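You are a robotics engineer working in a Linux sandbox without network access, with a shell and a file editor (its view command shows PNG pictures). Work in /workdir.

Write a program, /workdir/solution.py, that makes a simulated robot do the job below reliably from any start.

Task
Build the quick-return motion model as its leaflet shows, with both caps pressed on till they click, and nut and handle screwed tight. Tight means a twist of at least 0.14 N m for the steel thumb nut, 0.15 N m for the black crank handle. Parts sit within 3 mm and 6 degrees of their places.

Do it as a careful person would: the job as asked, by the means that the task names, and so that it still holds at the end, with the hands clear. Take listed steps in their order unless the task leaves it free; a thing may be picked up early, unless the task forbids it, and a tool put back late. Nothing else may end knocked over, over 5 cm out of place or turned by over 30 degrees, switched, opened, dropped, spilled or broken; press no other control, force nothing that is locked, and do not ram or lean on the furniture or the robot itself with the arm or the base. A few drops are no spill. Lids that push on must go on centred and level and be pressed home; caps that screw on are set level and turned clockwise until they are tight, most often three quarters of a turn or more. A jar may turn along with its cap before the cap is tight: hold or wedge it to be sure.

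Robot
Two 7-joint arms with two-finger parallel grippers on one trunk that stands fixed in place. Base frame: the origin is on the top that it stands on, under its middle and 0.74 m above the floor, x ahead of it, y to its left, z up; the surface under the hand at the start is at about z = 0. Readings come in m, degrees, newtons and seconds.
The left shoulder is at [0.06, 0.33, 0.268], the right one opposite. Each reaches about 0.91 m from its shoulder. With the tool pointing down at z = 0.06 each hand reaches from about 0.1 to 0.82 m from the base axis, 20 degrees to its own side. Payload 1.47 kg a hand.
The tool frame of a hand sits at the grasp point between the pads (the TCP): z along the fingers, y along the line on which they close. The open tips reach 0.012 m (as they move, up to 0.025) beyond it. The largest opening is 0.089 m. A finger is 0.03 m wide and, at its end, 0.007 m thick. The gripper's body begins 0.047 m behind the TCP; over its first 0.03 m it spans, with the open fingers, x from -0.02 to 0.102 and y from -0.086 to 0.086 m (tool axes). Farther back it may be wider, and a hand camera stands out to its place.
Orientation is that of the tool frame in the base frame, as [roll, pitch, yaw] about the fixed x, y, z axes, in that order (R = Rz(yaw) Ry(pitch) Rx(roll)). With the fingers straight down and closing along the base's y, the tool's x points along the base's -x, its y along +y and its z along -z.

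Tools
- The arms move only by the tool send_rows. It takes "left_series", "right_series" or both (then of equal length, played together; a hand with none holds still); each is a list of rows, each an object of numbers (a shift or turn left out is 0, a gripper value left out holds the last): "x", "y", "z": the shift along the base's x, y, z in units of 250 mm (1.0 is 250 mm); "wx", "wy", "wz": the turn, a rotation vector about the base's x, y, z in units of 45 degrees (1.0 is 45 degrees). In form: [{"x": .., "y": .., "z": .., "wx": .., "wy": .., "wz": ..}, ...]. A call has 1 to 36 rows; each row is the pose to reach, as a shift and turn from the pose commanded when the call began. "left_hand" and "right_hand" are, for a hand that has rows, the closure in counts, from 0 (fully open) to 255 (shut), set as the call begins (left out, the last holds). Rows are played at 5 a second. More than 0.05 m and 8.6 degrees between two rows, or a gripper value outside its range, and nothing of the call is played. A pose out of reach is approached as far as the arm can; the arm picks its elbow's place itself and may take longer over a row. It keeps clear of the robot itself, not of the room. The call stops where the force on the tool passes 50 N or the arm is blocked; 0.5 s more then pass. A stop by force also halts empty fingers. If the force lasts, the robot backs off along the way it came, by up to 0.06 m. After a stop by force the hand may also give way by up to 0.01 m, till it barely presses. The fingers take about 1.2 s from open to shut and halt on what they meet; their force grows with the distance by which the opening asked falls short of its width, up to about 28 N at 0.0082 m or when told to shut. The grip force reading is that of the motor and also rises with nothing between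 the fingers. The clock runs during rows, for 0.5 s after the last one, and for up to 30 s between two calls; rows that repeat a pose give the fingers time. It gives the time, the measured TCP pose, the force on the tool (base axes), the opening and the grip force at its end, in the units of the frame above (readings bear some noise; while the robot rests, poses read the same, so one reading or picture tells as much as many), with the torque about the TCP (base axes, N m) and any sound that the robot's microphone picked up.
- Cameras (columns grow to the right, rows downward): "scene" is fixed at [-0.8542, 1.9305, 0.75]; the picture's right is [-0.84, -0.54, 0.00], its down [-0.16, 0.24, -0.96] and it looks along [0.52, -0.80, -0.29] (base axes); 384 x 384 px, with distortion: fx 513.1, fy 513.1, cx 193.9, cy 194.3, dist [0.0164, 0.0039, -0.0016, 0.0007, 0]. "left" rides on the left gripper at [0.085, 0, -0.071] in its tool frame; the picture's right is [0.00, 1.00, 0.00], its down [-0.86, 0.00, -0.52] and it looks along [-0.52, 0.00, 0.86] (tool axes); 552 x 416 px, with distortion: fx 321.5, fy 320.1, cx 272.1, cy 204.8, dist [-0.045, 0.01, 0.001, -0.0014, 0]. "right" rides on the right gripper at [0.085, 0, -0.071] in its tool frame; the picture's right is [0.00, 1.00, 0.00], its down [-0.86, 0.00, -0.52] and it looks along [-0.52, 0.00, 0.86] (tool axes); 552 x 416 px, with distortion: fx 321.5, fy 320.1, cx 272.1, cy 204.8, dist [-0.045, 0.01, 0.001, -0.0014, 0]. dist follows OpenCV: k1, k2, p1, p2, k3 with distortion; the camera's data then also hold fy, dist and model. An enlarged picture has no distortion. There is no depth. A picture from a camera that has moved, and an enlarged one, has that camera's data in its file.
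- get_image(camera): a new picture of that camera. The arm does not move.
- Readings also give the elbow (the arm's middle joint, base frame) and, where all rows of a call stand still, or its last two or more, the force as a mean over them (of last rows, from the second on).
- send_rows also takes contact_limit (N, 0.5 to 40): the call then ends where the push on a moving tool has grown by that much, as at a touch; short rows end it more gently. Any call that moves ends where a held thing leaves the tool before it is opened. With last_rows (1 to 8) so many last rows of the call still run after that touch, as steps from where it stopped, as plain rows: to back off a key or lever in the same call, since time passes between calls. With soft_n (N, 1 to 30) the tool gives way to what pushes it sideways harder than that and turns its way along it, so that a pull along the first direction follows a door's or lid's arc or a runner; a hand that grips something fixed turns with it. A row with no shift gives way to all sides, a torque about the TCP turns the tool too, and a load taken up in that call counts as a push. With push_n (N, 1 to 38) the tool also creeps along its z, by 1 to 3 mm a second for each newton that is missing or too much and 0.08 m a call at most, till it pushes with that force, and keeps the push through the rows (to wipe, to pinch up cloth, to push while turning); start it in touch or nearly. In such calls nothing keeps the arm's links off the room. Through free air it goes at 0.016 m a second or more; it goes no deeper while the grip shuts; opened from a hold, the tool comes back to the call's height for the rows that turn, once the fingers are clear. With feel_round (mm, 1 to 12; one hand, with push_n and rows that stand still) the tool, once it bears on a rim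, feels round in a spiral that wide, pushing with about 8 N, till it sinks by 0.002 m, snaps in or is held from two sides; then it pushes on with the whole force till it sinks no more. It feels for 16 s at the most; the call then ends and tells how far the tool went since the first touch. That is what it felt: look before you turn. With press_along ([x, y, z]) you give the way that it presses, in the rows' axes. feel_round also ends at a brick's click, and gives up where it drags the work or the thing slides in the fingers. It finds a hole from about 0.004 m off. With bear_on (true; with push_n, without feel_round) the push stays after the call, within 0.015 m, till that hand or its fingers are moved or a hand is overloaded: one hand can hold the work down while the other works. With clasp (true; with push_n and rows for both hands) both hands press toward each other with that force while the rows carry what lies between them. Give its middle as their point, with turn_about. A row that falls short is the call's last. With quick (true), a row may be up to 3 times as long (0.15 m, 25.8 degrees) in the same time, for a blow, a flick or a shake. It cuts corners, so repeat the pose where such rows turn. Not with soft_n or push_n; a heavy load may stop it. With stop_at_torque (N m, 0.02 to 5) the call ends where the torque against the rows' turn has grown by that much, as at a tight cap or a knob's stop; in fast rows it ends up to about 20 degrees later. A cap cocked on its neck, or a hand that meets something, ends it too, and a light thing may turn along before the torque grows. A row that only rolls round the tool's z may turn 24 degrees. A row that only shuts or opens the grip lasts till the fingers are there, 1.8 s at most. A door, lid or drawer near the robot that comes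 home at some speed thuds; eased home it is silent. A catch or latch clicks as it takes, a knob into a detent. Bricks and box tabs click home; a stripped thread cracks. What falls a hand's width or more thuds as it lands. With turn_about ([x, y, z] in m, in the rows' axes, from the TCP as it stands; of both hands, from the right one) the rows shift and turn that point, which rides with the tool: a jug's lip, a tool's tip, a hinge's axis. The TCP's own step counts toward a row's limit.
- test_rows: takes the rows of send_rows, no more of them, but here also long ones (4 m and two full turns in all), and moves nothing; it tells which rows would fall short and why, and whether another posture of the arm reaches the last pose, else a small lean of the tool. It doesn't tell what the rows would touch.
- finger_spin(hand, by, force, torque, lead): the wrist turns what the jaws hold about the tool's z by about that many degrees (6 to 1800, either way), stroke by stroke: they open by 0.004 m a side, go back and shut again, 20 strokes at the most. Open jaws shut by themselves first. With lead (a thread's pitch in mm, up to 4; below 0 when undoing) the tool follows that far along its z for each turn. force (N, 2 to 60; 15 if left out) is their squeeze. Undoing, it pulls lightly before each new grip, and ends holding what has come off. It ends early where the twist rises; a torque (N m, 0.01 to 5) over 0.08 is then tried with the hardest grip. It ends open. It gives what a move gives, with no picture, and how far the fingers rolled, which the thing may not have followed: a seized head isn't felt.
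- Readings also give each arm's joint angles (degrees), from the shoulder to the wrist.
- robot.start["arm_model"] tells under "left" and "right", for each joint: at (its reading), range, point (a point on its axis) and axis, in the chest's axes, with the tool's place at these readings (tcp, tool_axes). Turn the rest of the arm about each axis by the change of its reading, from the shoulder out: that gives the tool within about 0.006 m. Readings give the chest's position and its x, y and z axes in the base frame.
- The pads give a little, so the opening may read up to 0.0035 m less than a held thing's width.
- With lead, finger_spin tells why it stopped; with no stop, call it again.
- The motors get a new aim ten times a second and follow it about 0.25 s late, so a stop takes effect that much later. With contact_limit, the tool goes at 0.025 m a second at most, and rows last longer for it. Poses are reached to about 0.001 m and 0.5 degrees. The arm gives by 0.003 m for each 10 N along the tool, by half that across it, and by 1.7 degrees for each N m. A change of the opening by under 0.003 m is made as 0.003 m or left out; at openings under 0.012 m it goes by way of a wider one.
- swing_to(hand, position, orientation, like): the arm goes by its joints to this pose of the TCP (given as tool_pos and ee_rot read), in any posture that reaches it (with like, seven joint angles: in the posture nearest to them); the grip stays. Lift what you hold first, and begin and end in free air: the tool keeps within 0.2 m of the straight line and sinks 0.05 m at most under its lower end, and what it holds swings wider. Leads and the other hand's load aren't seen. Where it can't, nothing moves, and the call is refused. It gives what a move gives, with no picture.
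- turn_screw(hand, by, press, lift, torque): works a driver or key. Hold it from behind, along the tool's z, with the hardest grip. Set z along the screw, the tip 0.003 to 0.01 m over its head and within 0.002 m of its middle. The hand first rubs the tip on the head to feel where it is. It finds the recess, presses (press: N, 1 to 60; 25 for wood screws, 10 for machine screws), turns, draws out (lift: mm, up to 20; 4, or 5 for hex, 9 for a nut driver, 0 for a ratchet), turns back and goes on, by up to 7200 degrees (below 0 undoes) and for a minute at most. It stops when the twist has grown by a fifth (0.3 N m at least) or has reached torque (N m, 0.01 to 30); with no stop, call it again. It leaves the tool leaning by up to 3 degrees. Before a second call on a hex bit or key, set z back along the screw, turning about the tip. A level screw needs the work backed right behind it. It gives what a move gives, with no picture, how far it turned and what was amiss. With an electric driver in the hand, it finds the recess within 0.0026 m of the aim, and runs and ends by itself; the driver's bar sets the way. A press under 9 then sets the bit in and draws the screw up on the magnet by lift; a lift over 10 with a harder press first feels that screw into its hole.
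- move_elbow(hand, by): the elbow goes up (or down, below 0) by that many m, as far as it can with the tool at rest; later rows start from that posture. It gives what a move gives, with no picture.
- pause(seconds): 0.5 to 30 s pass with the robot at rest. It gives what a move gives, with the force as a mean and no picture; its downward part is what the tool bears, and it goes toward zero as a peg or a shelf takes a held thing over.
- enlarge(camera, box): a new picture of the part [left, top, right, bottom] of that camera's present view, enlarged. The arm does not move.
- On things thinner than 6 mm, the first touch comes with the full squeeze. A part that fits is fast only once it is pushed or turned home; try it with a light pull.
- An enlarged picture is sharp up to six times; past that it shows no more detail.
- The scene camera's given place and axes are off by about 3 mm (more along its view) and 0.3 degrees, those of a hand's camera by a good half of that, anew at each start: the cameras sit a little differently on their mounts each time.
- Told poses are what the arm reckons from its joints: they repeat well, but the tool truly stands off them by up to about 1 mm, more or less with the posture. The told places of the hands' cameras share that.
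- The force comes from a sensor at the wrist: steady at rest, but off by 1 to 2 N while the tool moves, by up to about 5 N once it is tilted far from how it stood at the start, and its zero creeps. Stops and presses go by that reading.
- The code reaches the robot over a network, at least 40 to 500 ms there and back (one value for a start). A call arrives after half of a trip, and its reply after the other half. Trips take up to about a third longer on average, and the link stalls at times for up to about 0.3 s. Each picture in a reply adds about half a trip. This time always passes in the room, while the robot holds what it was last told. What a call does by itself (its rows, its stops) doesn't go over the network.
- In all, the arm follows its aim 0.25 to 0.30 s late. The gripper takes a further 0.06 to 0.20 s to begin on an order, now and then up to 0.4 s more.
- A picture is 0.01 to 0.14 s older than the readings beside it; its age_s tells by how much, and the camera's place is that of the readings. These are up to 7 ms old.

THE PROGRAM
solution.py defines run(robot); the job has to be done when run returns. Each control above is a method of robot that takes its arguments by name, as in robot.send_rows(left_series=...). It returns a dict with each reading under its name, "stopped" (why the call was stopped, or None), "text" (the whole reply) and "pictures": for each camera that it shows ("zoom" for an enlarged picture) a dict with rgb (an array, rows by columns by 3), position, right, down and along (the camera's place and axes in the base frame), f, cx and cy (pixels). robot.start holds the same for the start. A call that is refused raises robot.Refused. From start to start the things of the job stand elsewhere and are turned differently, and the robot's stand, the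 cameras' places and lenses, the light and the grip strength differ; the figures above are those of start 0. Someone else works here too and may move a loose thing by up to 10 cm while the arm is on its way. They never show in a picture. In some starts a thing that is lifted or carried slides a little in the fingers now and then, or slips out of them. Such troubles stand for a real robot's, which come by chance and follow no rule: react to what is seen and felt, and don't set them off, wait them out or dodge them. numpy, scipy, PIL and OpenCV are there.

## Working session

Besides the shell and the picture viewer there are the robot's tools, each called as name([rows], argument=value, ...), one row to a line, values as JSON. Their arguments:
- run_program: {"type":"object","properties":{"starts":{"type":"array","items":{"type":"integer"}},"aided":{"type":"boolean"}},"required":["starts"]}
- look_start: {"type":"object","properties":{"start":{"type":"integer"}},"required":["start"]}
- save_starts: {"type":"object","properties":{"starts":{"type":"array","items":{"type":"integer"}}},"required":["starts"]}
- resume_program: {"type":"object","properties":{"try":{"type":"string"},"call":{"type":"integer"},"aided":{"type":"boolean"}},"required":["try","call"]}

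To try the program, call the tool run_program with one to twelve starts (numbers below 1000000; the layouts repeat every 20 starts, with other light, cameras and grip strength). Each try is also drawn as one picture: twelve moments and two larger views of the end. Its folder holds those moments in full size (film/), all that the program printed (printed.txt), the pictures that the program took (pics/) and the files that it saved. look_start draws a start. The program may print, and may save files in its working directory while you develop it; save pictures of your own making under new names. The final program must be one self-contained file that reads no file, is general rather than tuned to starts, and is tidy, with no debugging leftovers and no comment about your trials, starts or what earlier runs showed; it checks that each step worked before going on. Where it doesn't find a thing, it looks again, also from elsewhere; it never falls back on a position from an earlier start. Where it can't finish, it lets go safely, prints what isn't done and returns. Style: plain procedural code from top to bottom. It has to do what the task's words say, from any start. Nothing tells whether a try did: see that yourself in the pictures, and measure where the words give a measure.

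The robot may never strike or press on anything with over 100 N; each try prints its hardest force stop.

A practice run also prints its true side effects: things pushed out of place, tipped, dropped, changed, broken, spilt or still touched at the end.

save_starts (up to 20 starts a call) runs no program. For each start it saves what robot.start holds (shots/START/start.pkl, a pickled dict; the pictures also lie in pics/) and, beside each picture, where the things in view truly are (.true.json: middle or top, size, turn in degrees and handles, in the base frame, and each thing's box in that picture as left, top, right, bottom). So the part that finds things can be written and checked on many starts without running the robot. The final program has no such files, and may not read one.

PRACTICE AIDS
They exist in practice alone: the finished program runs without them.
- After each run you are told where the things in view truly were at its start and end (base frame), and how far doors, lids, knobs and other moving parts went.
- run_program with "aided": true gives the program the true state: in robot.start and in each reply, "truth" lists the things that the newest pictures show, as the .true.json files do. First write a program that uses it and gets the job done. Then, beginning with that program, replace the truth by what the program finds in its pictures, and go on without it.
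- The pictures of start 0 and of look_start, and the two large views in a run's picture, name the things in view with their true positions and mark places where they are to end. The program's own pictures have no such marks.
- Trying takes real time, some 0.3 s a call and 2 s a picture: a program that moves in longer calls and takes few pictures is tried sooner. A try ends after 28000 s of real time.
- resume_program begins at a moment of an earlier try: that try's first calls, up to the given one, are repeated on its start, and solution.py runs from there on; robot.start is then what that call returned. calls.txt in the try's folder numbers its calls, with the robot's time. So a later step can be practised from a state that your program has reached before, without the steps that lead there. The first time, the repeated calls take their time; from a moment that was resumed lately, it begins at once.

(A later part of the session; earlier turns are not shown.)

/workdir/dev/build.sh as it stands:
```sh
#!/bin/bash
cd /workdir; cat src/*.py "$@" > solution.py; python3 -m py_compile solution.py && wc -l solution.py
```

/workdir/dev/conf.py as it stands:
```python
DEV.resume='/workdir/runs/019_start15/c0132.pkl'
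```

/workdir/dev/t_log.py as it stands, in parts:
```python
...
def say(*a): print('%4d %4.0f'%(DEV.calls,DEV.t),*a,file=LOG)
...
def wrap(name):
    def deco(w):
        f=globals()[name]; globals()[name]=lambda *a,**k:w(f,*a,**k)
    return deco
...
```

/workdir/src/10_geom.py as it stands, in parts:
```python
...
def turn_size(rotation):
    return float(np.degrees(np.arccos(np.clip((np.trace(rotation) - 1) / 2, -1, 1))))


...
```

```bash
cd /workdir && cat src/65_handle.py src/70_job.py dev/t_log.py
```

```text
# ---------------------------------------------------------------- picking up and putting down

def adjust(cell, hand, goal):
    """A small, exact move by the joints."""
    joints = posture(hand, goal, near=hand.joints, slack=1)
    return joints is not None and follow(cell, hand, [(goal, joints)])


def advance(cell, hand, goal, slow, force):
    """Goes straight to the goal, the last slow mm gently, till the force is met; tells how much is left."""
    way = goal[:3, 3] - hand.tool[:3, 3]
    reply = {"stopped": None}
    if np.linalg.norm(way) > slow + 3:
        reply = move(cell, hand, shifted(goal, -slow * unit(way)), 4, contact_limit=force)
    if not reply["stopped"]:
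        move(cell, hand, goal, 1, contact_limit=force)
    return (goal[:3, 3] - hand.tool[:3, 3]) @ unit(way)


def let_go(cell, hand, width):
    set_fingers(cell, hand, width)
    if hand.load is not None:
        hand.load.pose, hand.load = hand.tool @ hand.in_hand, None


def withdraw(cell, hand, distance=HOVER):
    move(cell, hand, hand.tool @ pose((0, 0, -distance)), 12)


def still_holds(cell, hand):
    """Whether the part is still between the fingers; if not, it counts as lying under them."""
    if hand.load is not None and abs(hand.width - hand.squeezed) > 4:
        thing = hand.load
        let_go(cell, hand, OPEN)
        thing.pose = shifted(thing.pose, -Z * height_over_floor(standing(cell), thing.kind, thing.pose))
    return hand.load is not None


def measure_load(cell, hand):
    """Measures from a picture how the part sits between the fingers; tells whether it is held.

    One picture tells little about distance, so a part that isn't where it was gripped is taken to have slid down.
    """
    if not still_holds(cell, hand):
        return False
    model, width = hand.load.kind.model, round(hand.width)
    points = place(hand.in_hand, hand.load.kind.cloud[::10])
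    view = photograph(cell, hand, place(hand.tool, points[np.abs(points[:, 0]) < 80]), 8, 4.5)
    view.camera, view.covers = hand.mount, [(finger_model(width), FINGER_FRAME)]
    for box in hand_boxes(width)[2:8]:
        blank_out(view, box_corners(box), 1)
    down = unit(-hand.tool[2, :3] * (1, 0, 1))

    def fit_from(guess, reaches, shifts, turns):
        prior = belief(hand.gripped, shifts, turns, np.c_[np.cross(Y, down), Y, down])
        frame = refine(model, guess, [view], reaches, prior=prior)
        return support(model, frame, [view]).edges, frame

    merit, best = fit_from(hand.in_hand, (1.2, 0.6, 0.35, 0.25), (0.6, 0.2, 1.2), (0.7, 1.5, 0.7))
    pads = Z * (finger_tip(width) - 5)
    for drop, pitch in itertools.product((0, 2.5, 5, 9), (-12, 0, 12) if merit < 0.45 else (0,)):
        guess = shifted(turned_about(hand.gripped, pads, turn(Y, pitch)), drop * down)
        other, frame = fit_from(guess, (2.5, 1.2, 0.6, 0.35, 0.25), (0.5 + model.radius / 30, 0.3, 5), (1.5, 8, 1.5))
        if other > merit + 0.05:
            merit, best = other - 0.04, frame
    hand.in_hand = best
    return True


def pick(cell, thing, plan):
    """Takes the part up as planned; tells whether the hand holds it."""
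    hand, model, back = plan.hand, thing.kind.model, pose((0, 0, -HOVER))
    if not travel(cell, hand, thing.pose @ plan.frame @ back):
        return False
    points = place(thing.pose, thing.kind.cloud[::10])
    view = look(cell, hand, points[np.linalg.norm(points - hand.tool[:3, 3], axis=1) < 110], 10, 4)
    frame = refine(model, thing.pose, [view], (2.5, 1.2, 0.6, 0.3), prior=belief(thing.pose, (2, 2, 0.4), (1, 1, 2)))
    if support(model, frame, [view]).edges < 0.25:
        return False
    thing.pose, goal = frame, frame @ plan.frame
    set_fingers(cell, hand, plan.opening)
    left = advance(cell, hand, goal, 6, 5) if adjust(cell, hand, goal @ back) else HOVER
    if left < 3:
        if abs(hand.force[2]) > 2.5:
            withdraw(cell, hand, 1)
        missed = place(inverse(hand.tool), goal[:3, 3]) * (1, 0, 1)
        set_fingers(cell, hand, 0)
        if -5 < hand.width - plan.width < 2:
            hand.load, hand.in_hand = thing, pose(missed) @ inverse(plan.frame)
            hand.gripped = hand.in_hand
            hand.grip_width, hand.squeezed = plan.width, hand.width
            move(cell, hand, shifted(hand.tool, 25 * Z), 3)
            move(cell, hand, shifted(hand.tool, 55 * Z), 12)
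            return measure_load(cell, hand)
        set_fingers(cell, hand, plan.opening)
    withdraw(cell, hand)
    set_fingers(cell, hand, OPEN)
    return False


def put_down(cell, hand):
    """Puts the held part down on a free spot, turned toward upright as far as the hand can; tells whether it could."""
    thing, width, can_reach = hand.load, hand.grip_width, reach_checker(cell)
    spot = free_spot(cell, thing)
    around = surroundings(standing(cell), spot)
    for tilt in (0, 90, 180)[thing.kind is PIN:]:
        for alike in thing.kind.alike[::len(thing.kind.alike) // 2] if thing.kind.flips else [np.eye(4)]:
            way = laying(hand, thing.kind, hand.in_hand @ alike, width, tilt, spot, around, can_reach)
            if way is not None and travel(cell, hand, shifted(way.tool, HOVER * Z)):
                advance(cell, hand, way.tool, 8, 4)
                let_go(cell, hand, width + 12)
                move(cell, hand, shifted(hand.tool, 8 * Z), 3)
                withdraw(cell, hand)
                set_fingers(cell, hand, OPEN)
                return True
    return False


# ---------------------------------------------------------------- the seats on the motion board

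def placed(cell, kind):
    return [thing for thing in cell.things if thing.placed and thing.kind is kind]


def seat_of(cell, kind, number):
    """Where the part belongs, as things now stand.

    marks: the points that decide the place; bases: the parts that carry them; depth: how far the part goes down
    from the first touch; lean: how far the tool may lean; short: how far the part may slide down by itself.
    """
    def seat(at, level, angle, marks, depth, bases=(), lean=32, short=2, spare=20):
        return Record(pose=cell.board.pose @ pose((*at, level), turn(Z, angle)), depth=depth, lean=lean, short=short,
                      marks=place(cell.board.pose, [(*spot, z) for spot, z in marks]), spare=spare, entry=np.zeros(3),
                      bases=[thing for base in bases for thing in placed(cell, base)])

    def spot_on(base, point):
        return place(inverse(cell.board.pose) @ placed(cell, base)[0].pose, point)[:2]

    if kind is WHEEL:
        return seat(AXLE, WHEEL_LEVEL, 90, [(AXLE, 33), (TIMING_HOLE, BOARD_TOP)], 16)
    if kind is PIN:
        hole = spot_on(WHEEL, (-33, 0, 8))
        result = seat(TIMING_HOLE, 8, 0, [(hole, 27), (AXLE, 37)], 19, [WHEEL], lean=47, short=13)
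        result.entry = cell.board.pose[:3, :2] @ (hole - TIMING_HOLE)
        return result
    if kind is RAIL:
        x = RAIL_TRACKS[number]
        return seat((x, RAIL_MIDDLE), BOARD_TOP, 90, [((x, RAIL_MIDDLE + y), 26) for y in (-48, 48)], 12)
    if kind is DOUBLE_ARROW:
        return seat(ARROW_PLACE, BOARD_TOP, 90, [(np.add(ARROW_PLACE, (0, y)), 23) for y in (-22, 22)], 9, short=4)
    if kind is CURVED_ARROW:
        return seat(AXLE, BOARD_TOP, 0, [(polar(64, angle, AXLE), 23) for angle in (-125, -80)], 9, short=4)
    if kind is NUT:
        return seat(PIVOT, 46, 0, [(PIVOT, 53)], 10, lean=8, short=0)
    crank = spot_on(WHEEL, (CRANK, 0, 38))
    if kind is ARM:
        return seat(PIVOT, ARM_LEVEL, heading(crank - PIVOT), [(PIVOT, 53), (crank, 53)], 20, [WHEEL])
    if kind is HANDLE:
        return seat(crank, 47, 0, [(crank, 54)], 10, [WHEEL], lean=8, short=0)
    tip = spot_on(ARM, (ARM_LENGTH, 0, 23))
    if kind is BLOCK:
        return seat(crank, ARM_LEVEL, heading(tip - PIVOT), [(crank, 53)], 20, [WHEEL, ARM], lean=17, short=4)
    if kind is RAM:
        y = tip[1] - np.sqrt(LINK_LENGTH ** 2 - (RAM_TRACK - tip[0]) ** 2)
        return seat((RAM_TRACK, y), BOARD_TOP, 90, [(tip, 57)] + [((x, y), 30) for x in RAIL_TRACKS], 14, [ARM])
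    ram = spot_on(RAM, (0, 0, 44))
    if kind is LINK:
        return seat((tip + ram) / 2, LINK_LEVEL, heading(tip - ram), [(tip, 57), (ram, 57)], 14, [ARM, RAM])
    at = (ram, tip)[number]
    return seat(at, 52, 0, [(at, 57)], 8, [(RAM, ARM)[number], LINK], lean=8, short=0)


def refit_assembly(cell, bases, views):
    """Fits the motion board and the given parts on it to the views; tells whether they are as expected."""
    built = [thing for thing in standing(cell) if thing.placed or thing is cell.board]

    def fit_all(shift):
        poses, merits = {thing: shifted(thing.pose, shift) for thing in built}, []
        for thing in [cell.board] + bases:
            others = [(other.kind.model, poses[other]) for other in built if other is not thing and other.placed]
            spreads = ((2, 2, 1), (0.15, 0.15, 0.5)) if thing is cell.board else ((1, 1, 0.7), (0.4, 0.4, 1.5))
            frame = refine(thing.kind.model, poses[thing], views, (2, 1, 0.5, 0.3), others, belief(poses[thing], *spreads))
            merits.append(support(thing.kind.model, frame, views, others).edges)
            change = frame @ inverse(poses[thing])
            poses.update({other: change @ poses[other] for other in (built if thing is cell.board else [thing])})
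        return np.mean(merits[1:] or merits), poses

    merit, poses = fit_all(np.zeros(3))
    if merit < 0.45:
        merit, poses = max([(merit, poses)] + [fit_all(shift) for shift in (3 * X, -3 * X, 3 * Y, -3 * Y)],
                           key=lambda fit: fit[0])
    if merit > 0.25:
        for thing, frame in poses.items():
            thing.pose = frame
    return merit > 0.25


def views_of_seat(cell, hand, tool, marks):
    """Two pictures of the marks from poses near the given one of the tool."""
    ahead, options = unit(tool[:3, 0] * (1, 1, 0)), []
    points = (marks[:, None] + 6 * np.array([X, -X, Y, -Y, Z / 2, -Z])).reshape(-1, 3)
    for x, y, z in itertools.product(range(-75, 76, 25), (0, -25, 25, -45, 45, -70, 70), (20, 45, 75)):
        stop = shifted(tool, x * ahead + y * np.cross(Z, ahead) + z * Z)
        options.append((1.5 * share_in_view(hand, stop, points) - np.linalg.norm((x, y, z)) / 300, hand, stop))
    return two_views(cell, options, marks, 24, 4.5)


def find_board_again(cell):
    x, y = cell.board.pose[:2, 3]
    for spots in ([(x + 50, y - 90, 0), (x + 50, y + 90, 0)], [(380, cell.middle + y, 20) for y in (-250, 0, 250)]):
        if find_board(cell, overviews(cell, spots)):
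            return True
    return False


# ---------------------------------------------------------------- fitting the parts

DOWN = [0, 0, -1]


def seating_now(cell, hand, seat):
    return seating(hand, hand.load.kind, hand.in_hand, hand.grip_width, seat,
                   surroundings(standing(cell), seat.pose[:3, 3]), reach_checker(cell))


def line_up(cell, hand, number):
    """Brings the held part to just above its seat; gives the seat and the tool's pose at it, or None."""
    kind = hand.load.kind
    seat = seat_of(cell, kind, number)
    way = seating_now(cell, hand, seat)
    views = views_of_seat(cell, hand, shifted(seat.pose @ way.alike @ inverse(hand.in_hand), seat.depth * Z), seat.marks)
    if len(views) < 2 or not still_holds(cell, hand):
        return None
    if not refit_assembly(cell, seat.bases, views):
        find_board_again(cell)
        return None
    seat = seat_of(cell, kind, number)
    above = seat.entry + (seat.depth + 5) * Z
    if not travel(cell, hand, shifted(seat.pose @ way.alike @ inverse(hand.in_hand), above + 10 * Z)) \
            or not measure_load(cell, hand):
        return None
    way = seating_now(cell, hand, seat)
    if way is None:
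        return None
    tool = seat.pose @ way.alike @ inverse(hand.in_hand)
    if turn_size(tool[:3, :3] @ hand.tool[:3, :3].T) > 3 and not travel(cell, hand, shifted(tool, above + 10 * Z)):
        return None
    seat.short = way.short
    return (seat, tool) if adjust(cell, hand, shifted(tool, above)) else None


def wiggle(cell, hand, angle):
    """Turns the held part a little about its axis and back, pressing it lightly down."""
    axes, middle = hand.tool[:3, :3], place(hand.tool @ hand.in_hand, (0, 0, 0))
    move(cell, hand, turned_about(hand.tool, middle, turn(Z, angle)), 1, push_n=3, press_along=DOWN, stop_at_torque=0.08)
    move(cell, hand, turned_about(hand.tool, middle, axes @ hand.tool[:3, :3].T), 1, rest=8, push_n=4, press_along=DOWN)


def slide_on(cell, hand, seat, tool):
    """Lowers the held part onto its seat, feeling for it if it catches; tells whether it went on."""
    def height():
        return hand.tool[2, 3] - tool[2, 3] - seat.short

    if np.linalg.norm(seat.entry) > 0.4:
        if advance(cell, hand, shifted(tool, seat.entry + 13 * Z), 20, 6) > 2:
            return False
        adjust(cell, hand, shifted(tool, 13 * Z))
    advance(cell, hand, shifted(tool, (seat.short - 2) * Z), 30, 5)
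    for _ in range(2):
        if height() > 3:
            move(cell, hand, hand.tool, push_n=10, feel_round=3, press_along=DOWN)
    for angle in (8, -8) if hand.load.kind is BLOCK else ():
        if -0.5 < height() < 4:
            wiggle(cell, hand, angle)
    return height() < 2.5


def press_on(cell, hand, seat, tool):
    """Presses the held cap on till it clicks."""
    advance(cell, hand, tool, 30, 4)
    for force in (20, 30, 38):
        reply = move(cell, hand, hand.tool, rest=8, push_n=force)
        if "click" in reply["text"]:
            return True
    return False


def screw_on(cell, hand, seat, tool):
    """Turns the held nut or handle down till it is tight."""
    advance(cell, hand, tool, 30, 4)
    for _ in range(6):
        reply = take_readings(cell, cell.robot.finger_spin(hand=hand.name, by=1800, force=25, torque=0.25, lead=1))
        if reply["stopped"]:
            return True
    return False


def check_seated(cell, hand, thing, seat):
    """Looks whether the part sits on its seat, and notes where it is."""
    model, spot = thing.kind.model, place(seat.pose, thing.kind.model.centre)
    others = [(other.kind.model, other.pose) for other in standing(cell) if other.placed]
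    points = place(seat.pose, thing.kind.cloud[::10])
    view = look(cell, hand, points, 8, 3.5)
    frame = refine(model, seat.pose, [view], (2, 1, 0.5, 0.3), others, belief(seat.pose, (1.5, 1.5, 0.3), (0.4, 0.4, 2)))
    thing.placed = support(model, frame, [view], others).edges > 0.3 and same_pose(thing.kind, frame, seat.pose, 2, 4)
    if thing.placed:
        thing.pose = frame
    return thing.placed


def install(cell, hand, number):
    """Fits the held part; tells whether it sits as it should."""
    thing, aim = hand.load, line_up(cell, hand, number)
    if aim is None:
        return False
    seat, tool = aim
    action = press_on if thing.kind is CAP else screw_on if thing.kind in (NUT, HANDLE) else slide_on
    if not action(cell, hand, seat, tool):
        move(cell, hand, shifted(hand.tool, (seat.depth + 20) * Z), 4)
        measure_load(cell, hand)
        return False
    let_go(cell, hand, hand.grip_width + RELEASE)
    move(cell, hand, shifted(hand.tool, 20 * Z), 5)
    move(cell, hand, shifted(hand.tool, 50 * Z), 15, width=OPEN, rest=2)
    return check_seated(cell, hand, thing, seat)


def fit_part(cell, kind, number):
    """Fetches a part of the kind and fits it, trying again after a mishap; tells whether it is fitted."""
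    thing = min((thing for thing in cell.things if thing.kind is kind and not thing.placed),
                key=lambda thing: thing.pose is None)
    for _ in range(8):
        hand = holder_of(cell, thing)
        if hand is None:
            if not locate(cell, thing):
                return False
            plan = plan_pick(cell, thing, seat_of(cell, kind, number))
            if plan is None:
                return False
            pick(cell, thing, plan)
        elif seating_now(cell, hand, seat_of(cell, kind, number)) is None:
            put_down(cell, hand)
        elif install(cell, hand, number):
            return True
    return False


STEPS = ((WHEEL, 0), (PIN, 0), (ARM, 0), (BLOCK, 0), (RAIL, 0), (RAIL, 1), (RAM, 0), (LINK, 0), (CAP, 0), (CAP, 1),
         (HANDLE, 0), (NUT, 0), (DOUBLE_ARROW, 0), (CURVED_ARROW, 0))


def run(robot):
    cell = new_cell(robot)
    if not take_stock(cell):
        print("Not done: the motion board was not found.")
        return
    for kind, number in STEPS:
        if not fit_part(cell, kind, number):
            print("Not done: the", kind.name)
            return

# ---- dev only
import pickle,time,sys,os,traceback
np.set_printoptions(precision=1,suppress=True,linewidth=200)
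DEV=Record(n=0,calls=0,truth={},cell=None,t=0.0,pics=0,stop=None,depth=0,only=None)
TN={'motion board':BOARD,'parts board':TRAY,'blue crank wheel':WHEEL,'orange timing pin':PIN,'yellow slotted arm':ARM,'brass slide block':BLOCK,'guide rail':RAIL,'green ram':RAM,'black link':LINK,'curved red arrow':CURVED_ARROW,'double red arrow':DOUBLE_ARROW,'white push cap':CAP,'steel thumb nut':NUT,'black crank handle':HANDLE}
KINDS={k.name:k for k in list(TN.values())+[REST,HOLDER]}
LOG=open('log.txt','w',buffering=1)
def say(*a): print('%4d %4.0f'%(DEV.calls,DEV.t),*a,file=LOG)
class Spy:
    def __init__(s,r): s.r=r; s.start=r.start; s.Refused=r.Refused
    def __getattr__(s,n):
        f=getattr(s.r,n)
        def g(**k):
            try: r=f(**k)
            except s.Refused as e: DEV.calls+=1; say('   REFUSED',n,str(e)[:200]); raise
            DEV.calls+=1; DEV.t=r.get('time',DEV.t); DEV.last=r
            if 'truth' in r:
                ts=r['truth']; DEV.truth=ts['things'] if isinstance(ts,dict) else ts
            extra={x:r[x] for x in r if x.split('_')[0] not in ('left','right','chest') and 'joints allow' not in x and x not in ('time','text','pictures','truth','stopped','chest position','chest axes','head pan, tilt')}
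            if (r.get('stopped') or extra or n=='finger_spin' or 'push_n' in k) and n!='enlarge':
                h=k.get('hand') or ('left' if 'left_series' in k else 'right')
                say('   .',n,{x:v for x,v in k.items() if 'series' not in x and x not in ('like','position','orientation')},'|',(r.get('stopped') or '')[:110],{x:str(v)[:200] for x,v in extra.items() if not x.startswith('stopped')},'z %.1f'%(r[h+'_tool_pos'][2]*1000),'F',r[h+'_contact_force'],'M',r[h+'_moment'],'w %.1f'%(r[h+'_gripper_width']*1000),'yaw',r[h+'_ee_rot'][2])
                if n=='finger_spin' or 'push_n' in k: say('     ',[l for l in r['text'].split('\n') if not l.startswith(('left_','right_','chest','time'))])
            return r
        return g
def true_err(kind,frame):
    p=place(frame,kind.model.centre); tr=[t for t in DEV.truth if TN.get(t['name']) is kind]
    if not tr: return 'tilt %.0f'%tilt_of(frame)
    t=min(tr,key=lambda t:np.linalg.norm(np.array(t['centre'])*1000-p))
    return 'err %s tilt %.0f/%s'%(p-np.array(t['centre'])*1000,tilt_of(frame),t.get('tilt'))
def snap(name,views,items,others=()):
    ims=[]
    for v in views:
        k=min(1.5,620/v.rgb.shape[1]); im=cv2.resize(np.clip(v.rgb[:,:,::-1].astype(np.float32)*(0.75+0.25*v.free[...,None]),0,255).astype(np.uint8),None,fx=k,fy=k,interpolation=cv2.INTER_AREA)
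        for m,T in items:
            i,o=edges_in_view(m,T,v,others,3000); px=(project(v,place(T,m.edge[i]))[0]+.5)*k-.5
            for p,q in zip(px,o): cv2.circle(im,(int(p[0]*16),int(p[1]*16)),11,(0,0,255) if q else (0,255,0),-1,cv2.LINE_AA,4)
        ims.append(im)
    if ims:
        H=max(i.shape[0] for i in ims); cv2.imwrite('s%04d_%s.jpg'%(DEV.calls,name.replace(' ','_')),np.hstack([cv2.copyMakeBorder(i,0,H-i.shape[0],0,4,0) for i in ims]))
def keep(name,views,**k):
    pickle.dump(dict(views=[dict(jpg=cv2.imencode('.png',np.clip(v.rgb.astype(np.float32)*0.7,0,255).astype(np.uint8))[1],camera=v.camera,focal=v.focal,centre=v.centre,free=cv2.imencode('.png',v.free)[1],distance=v.distance) for v in views],truth=DEV.truth,**k),open('k%04d_%s.pkl'%(DEV.calls,name.replace(' ','_')),'wb'))
def state_of(cell): return [(t.kind.name,None if t.pose is None else t.pose.copy(),t.placed) for t in cell.things]
def wrap(name):
    def deco(w):
        f=globals()[name]; globals()[name]=lambda *a,**k:w(f,*a,**k)
    return deco
@wrap('photograph')
def _(f,*a):
    v=f(*a); DEV.views=getattr(DEV,'views',[])[-1:]+[v]; return v
@wrap('support')
def _(f,*a):
    DEV.fit=f(*a); return DEV.fit
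@wrap('take_stock')
def _(f,cell):
    t=time.process_time(); r=f(cell); say('stock',r,'cpu %.0f'%(time.process_time()-t),'board',cell.board.pose[:3,3],'%.1f'%heading(cell.board.pose[:3,0]),'leaf',cell.leaflet[:2,3],[h.mount[:3,3]-LENS for h in cell.hands])
    return r
@wrap('find_leaflet')
def _(f,views,*a):
    keep('survey',views); return f(views,*a)
@wrap('inspect')
def _(f,cell,thing):
    t=time.process_time(); st=state_of(cell); r=f(cell,thing); fit=support(thing.kind.model,thing.pose,DEV.views)
    say(' inspect',thing.kind.name,r,middle_of(thing),'s%.2f'%fit.score,true_err(thing.kind,thing.pose),'cpu %.1f'%(time.process_time()-t))
    snap('insp_'+thing.kind.name,DEV.views,[(thing.kind.model,thing.pose)]); keep('insp_'+thing.kind.name,DEV.views,state=st,index=cell.things.index(thing),pose=thing.pose); return r
@wrap('plan_pick')
def _(f,cell,thing,seat):
    t=time.process_time(); p=f(cell,thing,seat)
    say(' plan',None if p is None else '%s cost %.2f open +%d pitch %.0f lean %.0f yaw %.0f at %s'%(p.hand.name,p.cost,p.opening-p.width,lean_of(p.frame),lean_of(thing.pose@p.frame),heading((thing.pose@p.frame)[:3,0]),place(p.frame,(0,0,finger_tip(p.width)))),'cpu %.1f'%(time.process_time()-t)); return p
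@wrap('pick')
def _(f,cell,thing,plan):
    r=f(cell,thing,plan); say(' pick',r,'w %.1f/%.1f'%(plan.hand.width,plan.width)); return r
@wrap('measure_load')
def _(f,cell,hand):
    old=getattr(hand,'in_hand',None); t=time.process_time(); r=f(cell,hand)
    if r:
        k=hand.load.kind; v=DEV.views[-1]
        say('  load e%.2f'%support(k.model,hand.in_hand,[v]).edges,'d',(place(hand.in_hand,k.model.centre)-place(old,k.model.centre)).round(2).tolist(),Rotation.from_matrix(hand.in_hand[:3,:3]@old[:3,:3].T).as_rotvec(degrees=True),true_err(k,hand.tool@hand.in_hand),'cpu %.1f'%(time.process_time()-t))
        snap('load_'+k.name,[v],[(k.model,hand.in_hand)]); keep('load_'+k.name,[v],kind=k.name,old=old,pose=hand.in_hand,width=hand.width,tool=hand.tool)
    else: say('  LOST')
    return r
@wrap('refit_assembly')
def _(f,cell,bases,views):
    old={t:t.pose for t in [cell.board]+bases}; t0=time.process_time(); st=state_of(cell); r=f(cell,bases,views); pl=[(t.kind.model,t.pose) for t in cell.things if t.placed]
    say('  seat',r,*['%s e%.2f d%s'%(t.kind.name[-5:],support(t.kind.model,t.pose,views,[o for o in pl if o[1] is not t.pose]).edges,middle_of(t)-place(old[t],t.kind.model.centre)) for t in old],'cpu %.1f'%(time.process_time()-t0))
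    snap('seat',views,[(t.kind.model,t.pose) for t in old],pl); keep('seat',views,state=st,bases=[cell.things.index(b) for b in bases]); return r
@wrap('advance')
def _(f,cell,hand,*a):
    r=f(cell,hand,*a); say('  advance left %.1f'%r,'F',hand.force,'off',(hand.tool[:2,3]-a[0][:2,3]).round(2).tolist()); return r
@wrap('travel')
def _(f,cell,hand,goal,*a):
    r=f(cell,hand,goal,*a)
    if not r: say('  TRAVEL FAILED',hand.name,hand.tool[:3,3],'->',goal[:3,3],'lean %.0f yaw %.0f'%(lean_of(goal),heading(goal[:3,0])))
    return r
@wrap('check_seated')
def _(f,cell,hand,thing,seat):
    r=f(cell,hand,thing,seat); say(' seated',r,'e%.2f'%DEV.fit.edges,'d',middle_of(thing)-place(seat.pose,thing.kind.model.centre),'truth vs seat',true_err(thing.kind,seat.pose))
    snap('seated_'+thing.kind.name,DEV.views[-1:],[(thing.kind.model,thing.pose)]); keep('seated_'+thing.kind.name,DEV.views[-1:],state=state_of(cell),index=cell.things.index(thing),seat=seat.pose); return r
@wrap('put_down')
def _(f,cell,hand):
    r=f(cell,hand); say(' put_down',r,hand.tool[:3,3],'lean %.0f'%lean_of(hand.tool)); return r
@wrap('slide_on')
def _(f,cell,hand,seat,tool):
    r=f(cell,hand,seat,tool); say('  slide_on',r,'short',seat.short,'height %.1f'%(hand.tool[2,3]-tool[2,3]-seat.short),'goal z %.1f'%tool[2,3],true_err(hand.load.kind,seat.pose)); return r
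def checkpoint(cell,name):
    pickle.dump(dict(things=state_of(cell),cell={k:v for k,v in vars(cell).items() if k not in ('robot','hands','things','board')},hands=[{k:v for k,v in vars(h).items() if k!='load'} for h in cell.hands],calls=DEV.calls),open(name,'wb'))
def restore(cell,name):
    d=pickle.load(open(name,'rb')); vars(cell).update(d['cell']); DEV.calls=d['calls']
    cell.things=[Record(kind=KINDS[n],pose=p,placed=q) for n,p,q in d['things']]; cell.board=[t for t in cell.things if t.kind is BOARD][0]
    for h,v in zip(cell.hands,d['hands']): vars(h).update(v)
@wrap('fit_part')
def _(f,cell,kind,number):
    if len(placed(cell,kind))>number: return True
    if DEV.only is not None and kind not in DEV.only: return DEV.stop is None
    checkpoint(cell,'c%04d.pkl'%DEV.calls); say('STEP',kind.name,number); r=f(cell,kind,number)
    if not r: say('FAILED',kind.name)
    return r and kind is not DEV.stop
if os.path.exists('/workdir/dev/conf.py'): exec(open('/workdir/dev/conf.py').read())
@wrap('run')
def _(f,robot):
    robot=Spy(robot); t=time.time()
    if getattr(DEV,'resume',None):
        st=robot.start; robot.start=dict(pickle.load(open('/workdir/shots/0/start.pkl','rb')),**{k:v for k,v in st.items() if k!='pictures'})
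        globals()['take_stock']=lambda cell:(restore(cell,DEV.resume),take_readings(cell,st),True)[-1]
    try: f(robot)
    except Exception: say(traceback.format_exc()); print('CRASH')
    say('END real %.0f cpu %.0f rss %d'%(time.time()-t,time.process_time(),__import__('resource').getrusage(0).ru_maxrss/1000))
```

```bash
cd /workdir && cat >> dev/t_log.py <<'EOF'
@wrap('adjust')
def _(f,cell,hand,goal):
    r=f(cell,hand,goal); say('  adjust',r,'res',(hand.tool[:3,3]-goal[:3,3]).round(2).tolist(),'%.2f'%turn_size(hand.tool[:3,:3]@goal[:3,:3].T)); return r
@wrap('press_on')
def _(f,cell,hand,seat,tool):
    r=f(cell,hand,seat,tool); say('  press_on',r,'height %.1f'%(hand.tool[2,3]-tool[2,3]),'goal z %.1f'%tool[2,3]); return r
@wrap('screw_on')
def _(f,cell,hand,seat,tool):
    r=f(cell,hand,seat,tool); say('  screw_on',r,'height %.1f'%(hand.tool[2,3]-tool[2,3]),'goal z %.1f'%tool[2,3]); return r
EOF
echo "" > dev/conf.py; dev/build.sh dev/t_log.py; cat dev/show.py; cat dev/ed.py; cat dev/lib.py
```

```text
2155 solution.py
import sys,cv2,numpy as np,glob
# show.py run pattern... : stacks overlays
fs=[f for p in sys.argv[2:] for f in sorted(glob.glob(glob.glob('/workdir/runs/%s*'%sys.argv[1])[0]+'/'+p+'*') if '/' in p else sorted(glob.glob(glob.glob('/workdir/runs/%s'%sys.argv[1])[0]+'/s*'+p+'*.jpg')))]
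ims=[cv2.imread(f) for f in fs]; rows=[[]]; W=1300
for f,i in zip(fs,ims):
    if i.shape[1]>W: i=cv2.resize(i,None,fx=W/i.shape[1],fy=W/i.shape[1],interpolation=cv2.INTER_AREA)
    cv2.putText(i,f.split('/')[-1][:22],(4,16),0,0.5,(255,0,255),1)
    if sum(j.shape[1] for j in rows[-1])+i.shape[1]>W: rows.append([])
    rows[-1].append(i)
out=[]
for r in rows:
    H=max(i.shape[0] for i in r); r=np.hstack([cv2.copyMakeBorder(i,0,H-i.shape[0],0,0,0) for i in r]); out.append(cv2.copyMakeBorder(r,0,0,0,W-r.shape[1],0))
cv2.imwrite('/workdir/v/a.png',np.vstack(out)); print(len(fs),np.vstack(out).shape)
def sub(f,a,b):
    f='/workdir/'+(f if '/' in f else __import__('glob').glob('/workdir/src/%s*'%f)[0][9:]); s=open(f).read(); assert s.count(a)==1,(f,s.count(a),a); open(f,'w').write(s.replace(a,b))
def redef(f,name,new):
    import re
    f='/workdir/'+(f if '/' in f else __import__('glob').glob('/workdir/src/%s*'%f)[0][9:]); s=open(f).read()
    m=re.search(r'^def %s\(.*?(?=\n\n\n\S|\n*\Z)'%name,s,re.S|re.M); assert m,name
    open(f,'w').write(s[:m.start()]+new.strip('\n')+s[m.end():])
import glob,pickle,json,sys,time
for f in sorted(glob.glob('/workdir/src/*.py')): exec(compile(open(f).read(),f,'exec'))
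def start_of(s): return pickle.load(open(f'/workdir/shots/{s}/start.pkl','rb'))
def truth_of(s):
    seen={}
    for c in ['scene','left','right']:
        for t in json.load(open(f'/workdir/shots/{s%20}/pics/000_{c}.true.json'))['things']: seen[(t['name'],tuple(t['centre']))]=t
    return list(seen.values())
np.set_printoptions(precision=2,suppress=True,linewidth=200)
def draw(view,items,k=1,others=(),im=None):
    if im is None: im=cv2.resize(np.clip(view.rgb[:,:,::-1],0,255).astype(np.uint8),None,fx=k,fy=k,interpolation=cv2.INTER_CUBIC)
    for model,T in items:
        idx,out=edges_in_view(model,T,view,others,most=3000)
        px=(project(view,place(T,model.edge[idx]))[0]+0.5)*k-0.5
        for p,o in zip(px,out): cv2.circle(im,(int(round(p[0]*16)),int(round(p[1]*16))),12,(0,0,255) if o else (0,255,0),-1,cv2.LINE_AA,4)
    return im
def sheet(ims,cols=2,out='/workdir/v/a.png',k=1):
    H=max(i.shape[0] for i in ims); W=max(i.shape[1] for i in ims)
    ims=[cv2.copyMakeBorder(i,0,H-i.shape[0],0,W-i.shape[1],0) for i in ims]
    while len(ims)%cols: ims=ims+[np.zeros_like(ims[0])]
    im=np.vstack([np.hstack(ims[i:i+cols]) for i in range(0,len(ims),cols)])
    cv2.imwrite(out,cv2.resize(im,None,fx=k,fy=k,interpolation=cv2.INTER_AREA))
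def bundle(make,p,obs,free,reaches,K,sig=0.1,quiet=False):
    """obs: [views,T,T0]; K 6x6 prior stiffness"""
    p0=dict(p)
    for reach in reaches:
        m=make(p); D=[]; key=lambda m: np.c_[m.edge,4*m.face_a,4*m.face_b]
        for k in free:
            q=dict(p); q[k]+=0.05; m2=make(q); d,i=cKDTree(key(m2)).query(key(m))
            dd=m2.edge[i]-m.edge; dd-=m2.tangent[i]*(dd*m2.tangent[i]).sum(1,keepdims=True); dd/=0.05
            dd[np.linalg.norm(dd,axis=1)>2.2]=0; D.append(dd)
        D=np.array(D).reshape(len(free),len(m.edge),3); n=len(free); N=n+6*len(obs); H=np.zeros((N,N)); g=np.zeros(N); blocks=[]
        for j,(vs,T,T0) in enumerate(obs):
            c=place(T,m.centre); s=n+6*j; cols=np.r_[:n,s:s+6]
            for v in vs:
                idx,out=edges_in_view(m,T,v,most=3000)
                if len(idx)<5: continue
                r=match_edges(m,T,v,idx,reach)
                blocks.append((cols,np.c_[np.einsum('kmi,mi->mk',D[:,idx]@T[:3,:3].T,r.direction),r.direction,np.cross(r.points-c,r.direction)],r.miss,r.clear*np.minimum(r.length,1)))
            H[s:s+6,s:s+6]+=K; g[s:s+6]+=K@np.r_[place(T0,m.centre)-c,Rotation.from_matrix(T0[:3,:3]@T[:3,:3].T).as_rotvec()]
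        for i,k in enumerate(free): H[i,i]+=sig; g[i]+=sig*(p0[k]-p[k])
        st=np.zeros(N)
        for so in (.6,.35,.25):
            A=H.copy(); b=g.copy()
            for cols,J,ms,ws in blocks:
                w=ws/(1+((ms-J@st[cols])/(so*reach))**2)**2; A[np.ix_(cols,cols)]+=J.T*w@J; b[cols]+=J.T*w@ms
            st=np.linalg.solve(A,b)
        for i,k in enumerate(free): p[k]+=st[i]
        for j,o in enumerate(obs):
            s=st[n+6*j:][:6]; o[1]=shifted(turned_about(o[1],place(o[1],m.centre),Rotation.from_rotvec(s[3:]).as_matrix()),s[:3])
    print(' '.join(f'{k}={p[k]:.2f}' for k in free))
    return make(p)
def survey_of(s):
    d=pickle.load(open(f'/workdir/data/survey{s}.pkl','rb')); M=pickle.load(open('/workdir/data/mounts.pkl','rb')); st=start_of(0)
    cell=Record(hands=[new_hand(n,st) for n in ('left','right')]); take_readings(cell,st); vs=[]
    for h in cell.hands: h.tool=pose((0,0,-5000))
    for v in d['views']:
        h=cell.hands[v['hand']=='right']; rgb=v['rgb'].astype(np.float32); h.tool=v['tool']; h.mount=M[s,h.name]
        w=make_view(rgb,camera_of(h,h.tool),v['focal'],v['centre'],cv2.erode((rgb.sum(2)>3).astype(np.uint8),np.ones((13,13)),borderValue=0))
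        h.width=OPEN; w.distance=420; blank_out_robot(cell,h,w); h.tool=pose((0,0,-5000)); w.hand=h.name; w.y=v['y']; vs.append(w)
    return vs,d['truth']
NAMES={'motion board':BOARD,'parts board':TRAY,'blue crank wheel':WHEEL,'orange timing pin':PIN,'yellow slotted arm':ARM,'brass slide block':BLOCK,'guide rail':RAIL,'green ram':RAM,'black link':LINK,'curved red arrow':CURVED_ARROW,'double red arrow':DOUBLE_ARROW,'white push cap':CAP,'steel thumb nut':NUT,'black crank handle':HANDLE}
def balanced(s):
    vs,ts=survey_of(s)
    for h in ('left','right'):
        px=np.vstack([v.rgb[::8,::8][v.free[::8,::8]>0] for v in vs if v.hand==h][:1])+5; w=px[:,0]/px[:,2]
        k=(w>np.percentile(w,45))&(w<np.percentile(w,90)); g=np.median(px[k]/px[k][:,1:2],0)/(1.02,1,0.97)
        for v in vs:
            if v.hand==h: v.rgb/=g.astype(np.float32)
    return vs,ts
def tilt(T): return angle_between(T[:3,2],Z)
KINDS={k.name:k for k in list(NAMES.values())+[REST,HOLDER]}
def kept(f):
    d=pickle.load(open(glob.glob(f)[0],'rb')); vs=[]
    for v in d['views']:
        w=make_view((cv2.imdecode(v['jpg'],1)/0.7).astype(np.float16),v['camera'],v['focal'],v['centre'],cv2.imdecode(v['free'],0)); w.distance=v['distance']; vs.append(w)
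    d['views']=vs
    if 'state' in d:
        cell=new_cell(Record(start=start_of(0))); cell.things=[Record(kind=KINDS[n],pose=p,placed=q) for n,p,q in d['state']]; cell.board=[t for t in cell.things if t.kind is BOARD][0]; d['cell']=cell
    return Record(**d)
```

run_program(starts=[15,9,16,4], aided=true)

```text
start 15: the program ran to its end; ended at 667 s after 501 calls; force stops 0; side effects: motion cap1 is still touched; picture: runs/022_start15/film.png
truly, at the start (base frame, m): motion board middle [0.279, -0.1, 0.028], turned -90.0 degrees; blue crank wheel middle [0.247, 0.252, 0.027], turned 112.0 degrees; orange timing pin middle [0.489, 0.318, 0.026], turned -77.0 degrees; yellow slotted arm middle [0.4, 0.393, 0.02], turned -3.0 degrees; brass slide block middle [0.461, 0.248, 0.013], turned -139.0 degrees; guide rail middle [0.239, -0.396, 0.015], turned 79.0 degrees; guide rail middle [0.396, -0.364, 0.015], turned 4.0 degrees; green ram middle [0.342, -0.36, 0.03], turned 82.0 degrees; black link middle [0.265, -0.486, 0.021], turned 1.0 degrees; curved red arrow middle [0.355, -0.544, 0.012], turned -160.0 degrees; double red arrow middle [0.477, -0.437, 0.014], turned 62.0 degrees; white push cap middle [0.459, 0.173, 0.015], turned -93.0 degrees; steel thumb nut middle [0.337, 0.274, 0.015], turned -15.0 degrees; black crank handle middle [0.405, 0.176, 0.019], turned 168.0 degrees; motion model leaflet middle [0.626, -0.09, 0.133], turned -90.0 degrees; parts board middle [0.349, 0.273, 0.014], turned -93.0 degrees
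truly, at the end (base frame, m): motion board middle [0.279, -0.1, 0.028], turned -90.0 degrees; blue crank wheel middle [0.311, -0.07, 0.038], turned -90.0 degrees; orange timing pin middle [0.278, -0.07, 0.026], turned -113.0 degrees; yellow slotted arm middle [0.332, -0.071, 0.048], turned -79.0 degrees; brass slide block middle [0.332, -0.07, 0.042], turned -169.0 degrees; guide rail middle [0.242, -0.204, 0.023], turned 90.0 degrees; guide rail middle [0.242, -0.164, 0.023], turned 90.0 degrees; green ram middle [0.275, -0.19, 0.041], turned 90.0 degrees; black link middle [0.308, -0.212, 0.036], turned -22.0 degrees; curved red arrow middle [0.355, -0.544, 0.012], turned -160.0 degrees; double red arrow middle [0.477, -0.437, 0.014], turned 62.0 degrees; white push cap middle [0.459, 0.173, 0.015], turned -93.0 degrees; steel thumb nut middle [0.337, 0.274, 0.015], turned -15.0 degrees; black crank handle middle [0.405, 0.176, 0.019], turned 168.0 degrees; parts board middle [0.349, 0.273, 0.014], turned -93.0 degrees; motion model leaflet middle [0.626, -0.09, 0.133], turned -90.0 degrees
Not done: the push cap

start 9: the program ran to its end; ended at 752 s after 530 calls; force stops 0; side effects: none; picture: runs/022_start9/film.png
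truly, at the start (base frame, m): motion board middle [0.311, -0.19, 0.028], turned -90.0 degrees; blue crank wheel middle [0.191, 0.096, 0.027], turned 121.0 degrees; orange timing pin middle [0.404, 0.033, 0.026], turned 38.0 degrees; yellow slotted arm middle [0.38, 0.188, 0.02], turned -71.0 degrees; brass slide block middle [0.406, -0.004, 0.013], turned -75.0 degrees; guide rail middle [0.387, -0.641, 0.014], turned 162.0 degrees; guide rail middle [0.356, -0.401, 0.015], turned 63.0 degrees; green ram middle [0.298, -0.629, 0.03], turned 136.0 degrees; black link middle [0.271, -0.583, 0.021], turned 0.0 degrees; curved red arrow middle [0.408, -0.507, 0.014], turned 39.0 degrees; double red arrow middle [0.497, -0.588, 0.014], turned 13.0 degrees; white push cap middle [0.497, 0.054, 0.015], turned -131.0 degrees; white push cap middle [0.475, 0.206, 0.015], turned 60.0 degrees; steel thumb nut middle [0.383, 0.069, 0.015], turned 15.0 degrees; black crank handle middle [0.515, 0.151, 0.019], turned 178.0 degrees; parts board middle [0.356, 0.125, 0.014], turned -90.0 degrees
truly, at the end (base frame, m): motion board middle [0.311, -0.19, 0.028], turned -90.0 degrees; blue crank wheel middle [0.343, -0.16, 0.038], turned -89.0 degrees; orange timing pin middle [0.31, -0.16, 0.026], turned 7.0 degrees; yellow slotted arm middle [0.364, -0.16, 0.048], turned -78.0 degrees; brass slide block middle [0.365, -0.159, 0.042], turned -168.0 degrees; guide rail middle [0.275, -0.294, 0.023], turned -90.0 degrees; guide rail middle [0.275, -0.254, 0.023], turned 90.0 degrees; green ram middle [0.369, -0.44, 0.03], turned -124.0 degrees; black link middle [0.403, -0.456, 0.04], turned -25.0 degrees; curved red arrow middle [0.408, -0.507, 0.014], turned 39.0 degrees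; double red arrow middle [0.497, -0.588, 0.014], turned 13.0 degrees; white push cap middle [0.369, -0.44, 0.05], turned 168.0 degrees; white push cap middle [0.475, 0.206, 0.015], turned 60.0 degrees; steel thumb nut middle [0.383, 0.069, 0.015], turned 15.0 degrees; black crank handle middle [0.515, 0.151, 0.019], turned 178.0 degrees; parts board middle [0.356, -0.505, 0.009], turned -90.0 degrees
Not done: the push cap

start 16: the program ran to its end; ended at 899 s after 604 calls; force stops 0; side effects: none; picture: runs/022_start16/film.png
truly, at the start (base frame, m): motion board middle [0.285, -0.088, 0.028], turned -85.0 degrees; blue crank wheel middle [0.264, 0.163, 0.027], turned -90.0 degrees; yellow slotted arm middle [0.434, 0.255, 0.02], turned 27.0 degrees; brass slide block middle [0.499, 0.165, 0.013], turned -62.0 degrees; guide rail middle [0.284, -0.305, 0.015], turned -90.0 degrees; guide rail middle [0.504, -0.461, 0.015], turned -51.0 degrees; green ram middle [0.368, -0.422, 0.03], turned 141.0 degrees; black link middle [0.271, -0.483, 0.021], turned 0.0 degrees; curved red arrow middle [0.507, -0.366, 0.014], turned 29.0 degrees; double red arrow middle [0.355, -0.541, 0.013], turned 177.0 degrees; white push cap middle [0.479, 0.112, 0.015], turned -47.0 degrees; white push cap middle [0.404, 0.197, 0.015], turned 94.0 degrees; black crank handle middle [0.441, 0.366, 0.015], turned 137.0 degrees; motion model leaflet middle [0.626, -0.09, 0.133], turned -90.0 degrees; parts board middle [0.356, 0.225, 0.014], turned -90.0 degrees; parts board middle [0.356, -0.405, 0.009], turned -90.0 degrees
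truly, at the end (base frame, m): motion board middle [0.284, -0.092, 0.028], turned -85.0 degrees; blue crank wheel middle [0.313, -0.059, 0.038], turned -83.0 degrees; yellow slotted arm middle [0.337, -0.059, 0.049], turned -71.0 degrees; brass slide block middle [0.335, -0.056, 0.042], turned 19.0 degrees; guide rail middle [0.258, -0.199, 0.023], turned -85.0 degrees; guide rail middle [0.254, -0.159, 0.023], turned -85.0 degrees; green ram middle [0.439, -0.063, 0.022], turned -2.0 degrees; black link middle [0.445, -0.1, 0.032], turned -82.0 degrees; curved red arrow middle [0.507, -0.366, 0.014], turned 29.0 degrees; double red arrow middle [0.355, -0.541, 0.013], turned 177.0 degrees; white push cap middle [0.479, 0.112, 0.015], turned -47.0 degrees; white push cap middle [0.439, -0.063, 0.042], turned 22.0 degrees; black crank handle middle [0.441, 0.366, 0.015], turned 137.0 degrees; motion model leaflet middle [0.626, -0.09, 0.133], turned -90.0 degrees; parts board middle [0.356, 0.225, 0.014], turned -90.0 degrees; parts board middle [0.356, -0.405, 0.009], turned -90.0 degrees
Not done: the push cap

start 4: the program ran to its end; ended at 620 s after 442 calls; force stops 0; side effects: none; picture: runs/022_start4/film.png
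truly, at the start (base frame, m): motion board middle [0.323, -0.036, 0.028], turned -88.0 degrees; blue crank wheel middle [0.19, 0.212, 0.026], turned -122.0 degrees; orange timing pin middle [0.414, 0.269, 0.026], turned -156.0 degrees; yellow slotted arm middle [0.317, 0.374, 0.026], turned 36.0 degrees; brass slide block middle [0.458, 0.178, 0.013], turned -11.0 degrees; guide rail middle [0.488, -0.456, 0.015], turned -6.0 degrees; guide rail middle [0.266, -0.401, 0.015], turned -91.0 degrees; green ram middle [0.297, -0.238, 0.03], turned -21.0 degrees; black link middle [0.253, -0.434, 0.021], turned -2.0 degrees; curved red arrow middle [0.379, -0.351, 0.014], turned 100.0 degrees; double red arrow middle [0.305, -0.496, 0.012], turned -108.0 degrees; white push cap middle [0.495, 0.168, 0.015], turned -124.0 degrees; white push cap middle [0.286, 0.167, 0.015], turned 116.0 degrees; steel thumb nut middle [0.347, 0.228, 0.015], turned 163.0 degrees; black crank handle middle [0.467, 0.352, 0.019], turned -49.0 degrees; motion model leaflet middle [0.63, -0.038, 0.133], turned -90.0 degrees
truly, at the end (base frame, m): motion board middle [0.388, 0.032, 0.028], turned -78.0 degrees; blue crank wheel middle [0.414, 0.068, 0.038], turned -78.0 degrees; orange timing pin middle [0.381, 0.061, 0.026], turned -158.0 degrees; yellow slotted arm middle [0.436, 0.073, 0.049], turned -66.0 degrees; brass slide block middle [0.435, 0.073, 0.042], turned 24.0 degrees; guide rail middle [0.374, -0.077, 0.023], turned 102.0 degrees; guide rail middle [0.366, -0.039, 0.023], turned -79.0 degrees; green ram middle [0.408, 0.005, 0.043], turned -141.0 degrees; black link middle [0.444, -0.006, 0.053], turned -24.0 degrees; curved red arrow middle [0.379, -0.351, 0.014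], turned 100.0 degrees; double red arrow middle [0.305, -0.496, 0.012], turned -108.0 degrees; white push cap middle [0.509, 0.192, 0.008], turned -5.0 degrees; white push cap middle [0.418, 0.207, 0.015], turned 160.0 degrees; steel thumb nut middle [0.354, 0.269, 0.015], turned 171.0 degrees; black crank handle middle [0.461, 0.391, 0.019], turned -42.0 degrees; parts board middle [0.356, 0.332, 0.014], turned -79.0 degrees
Not done: the push cap
```

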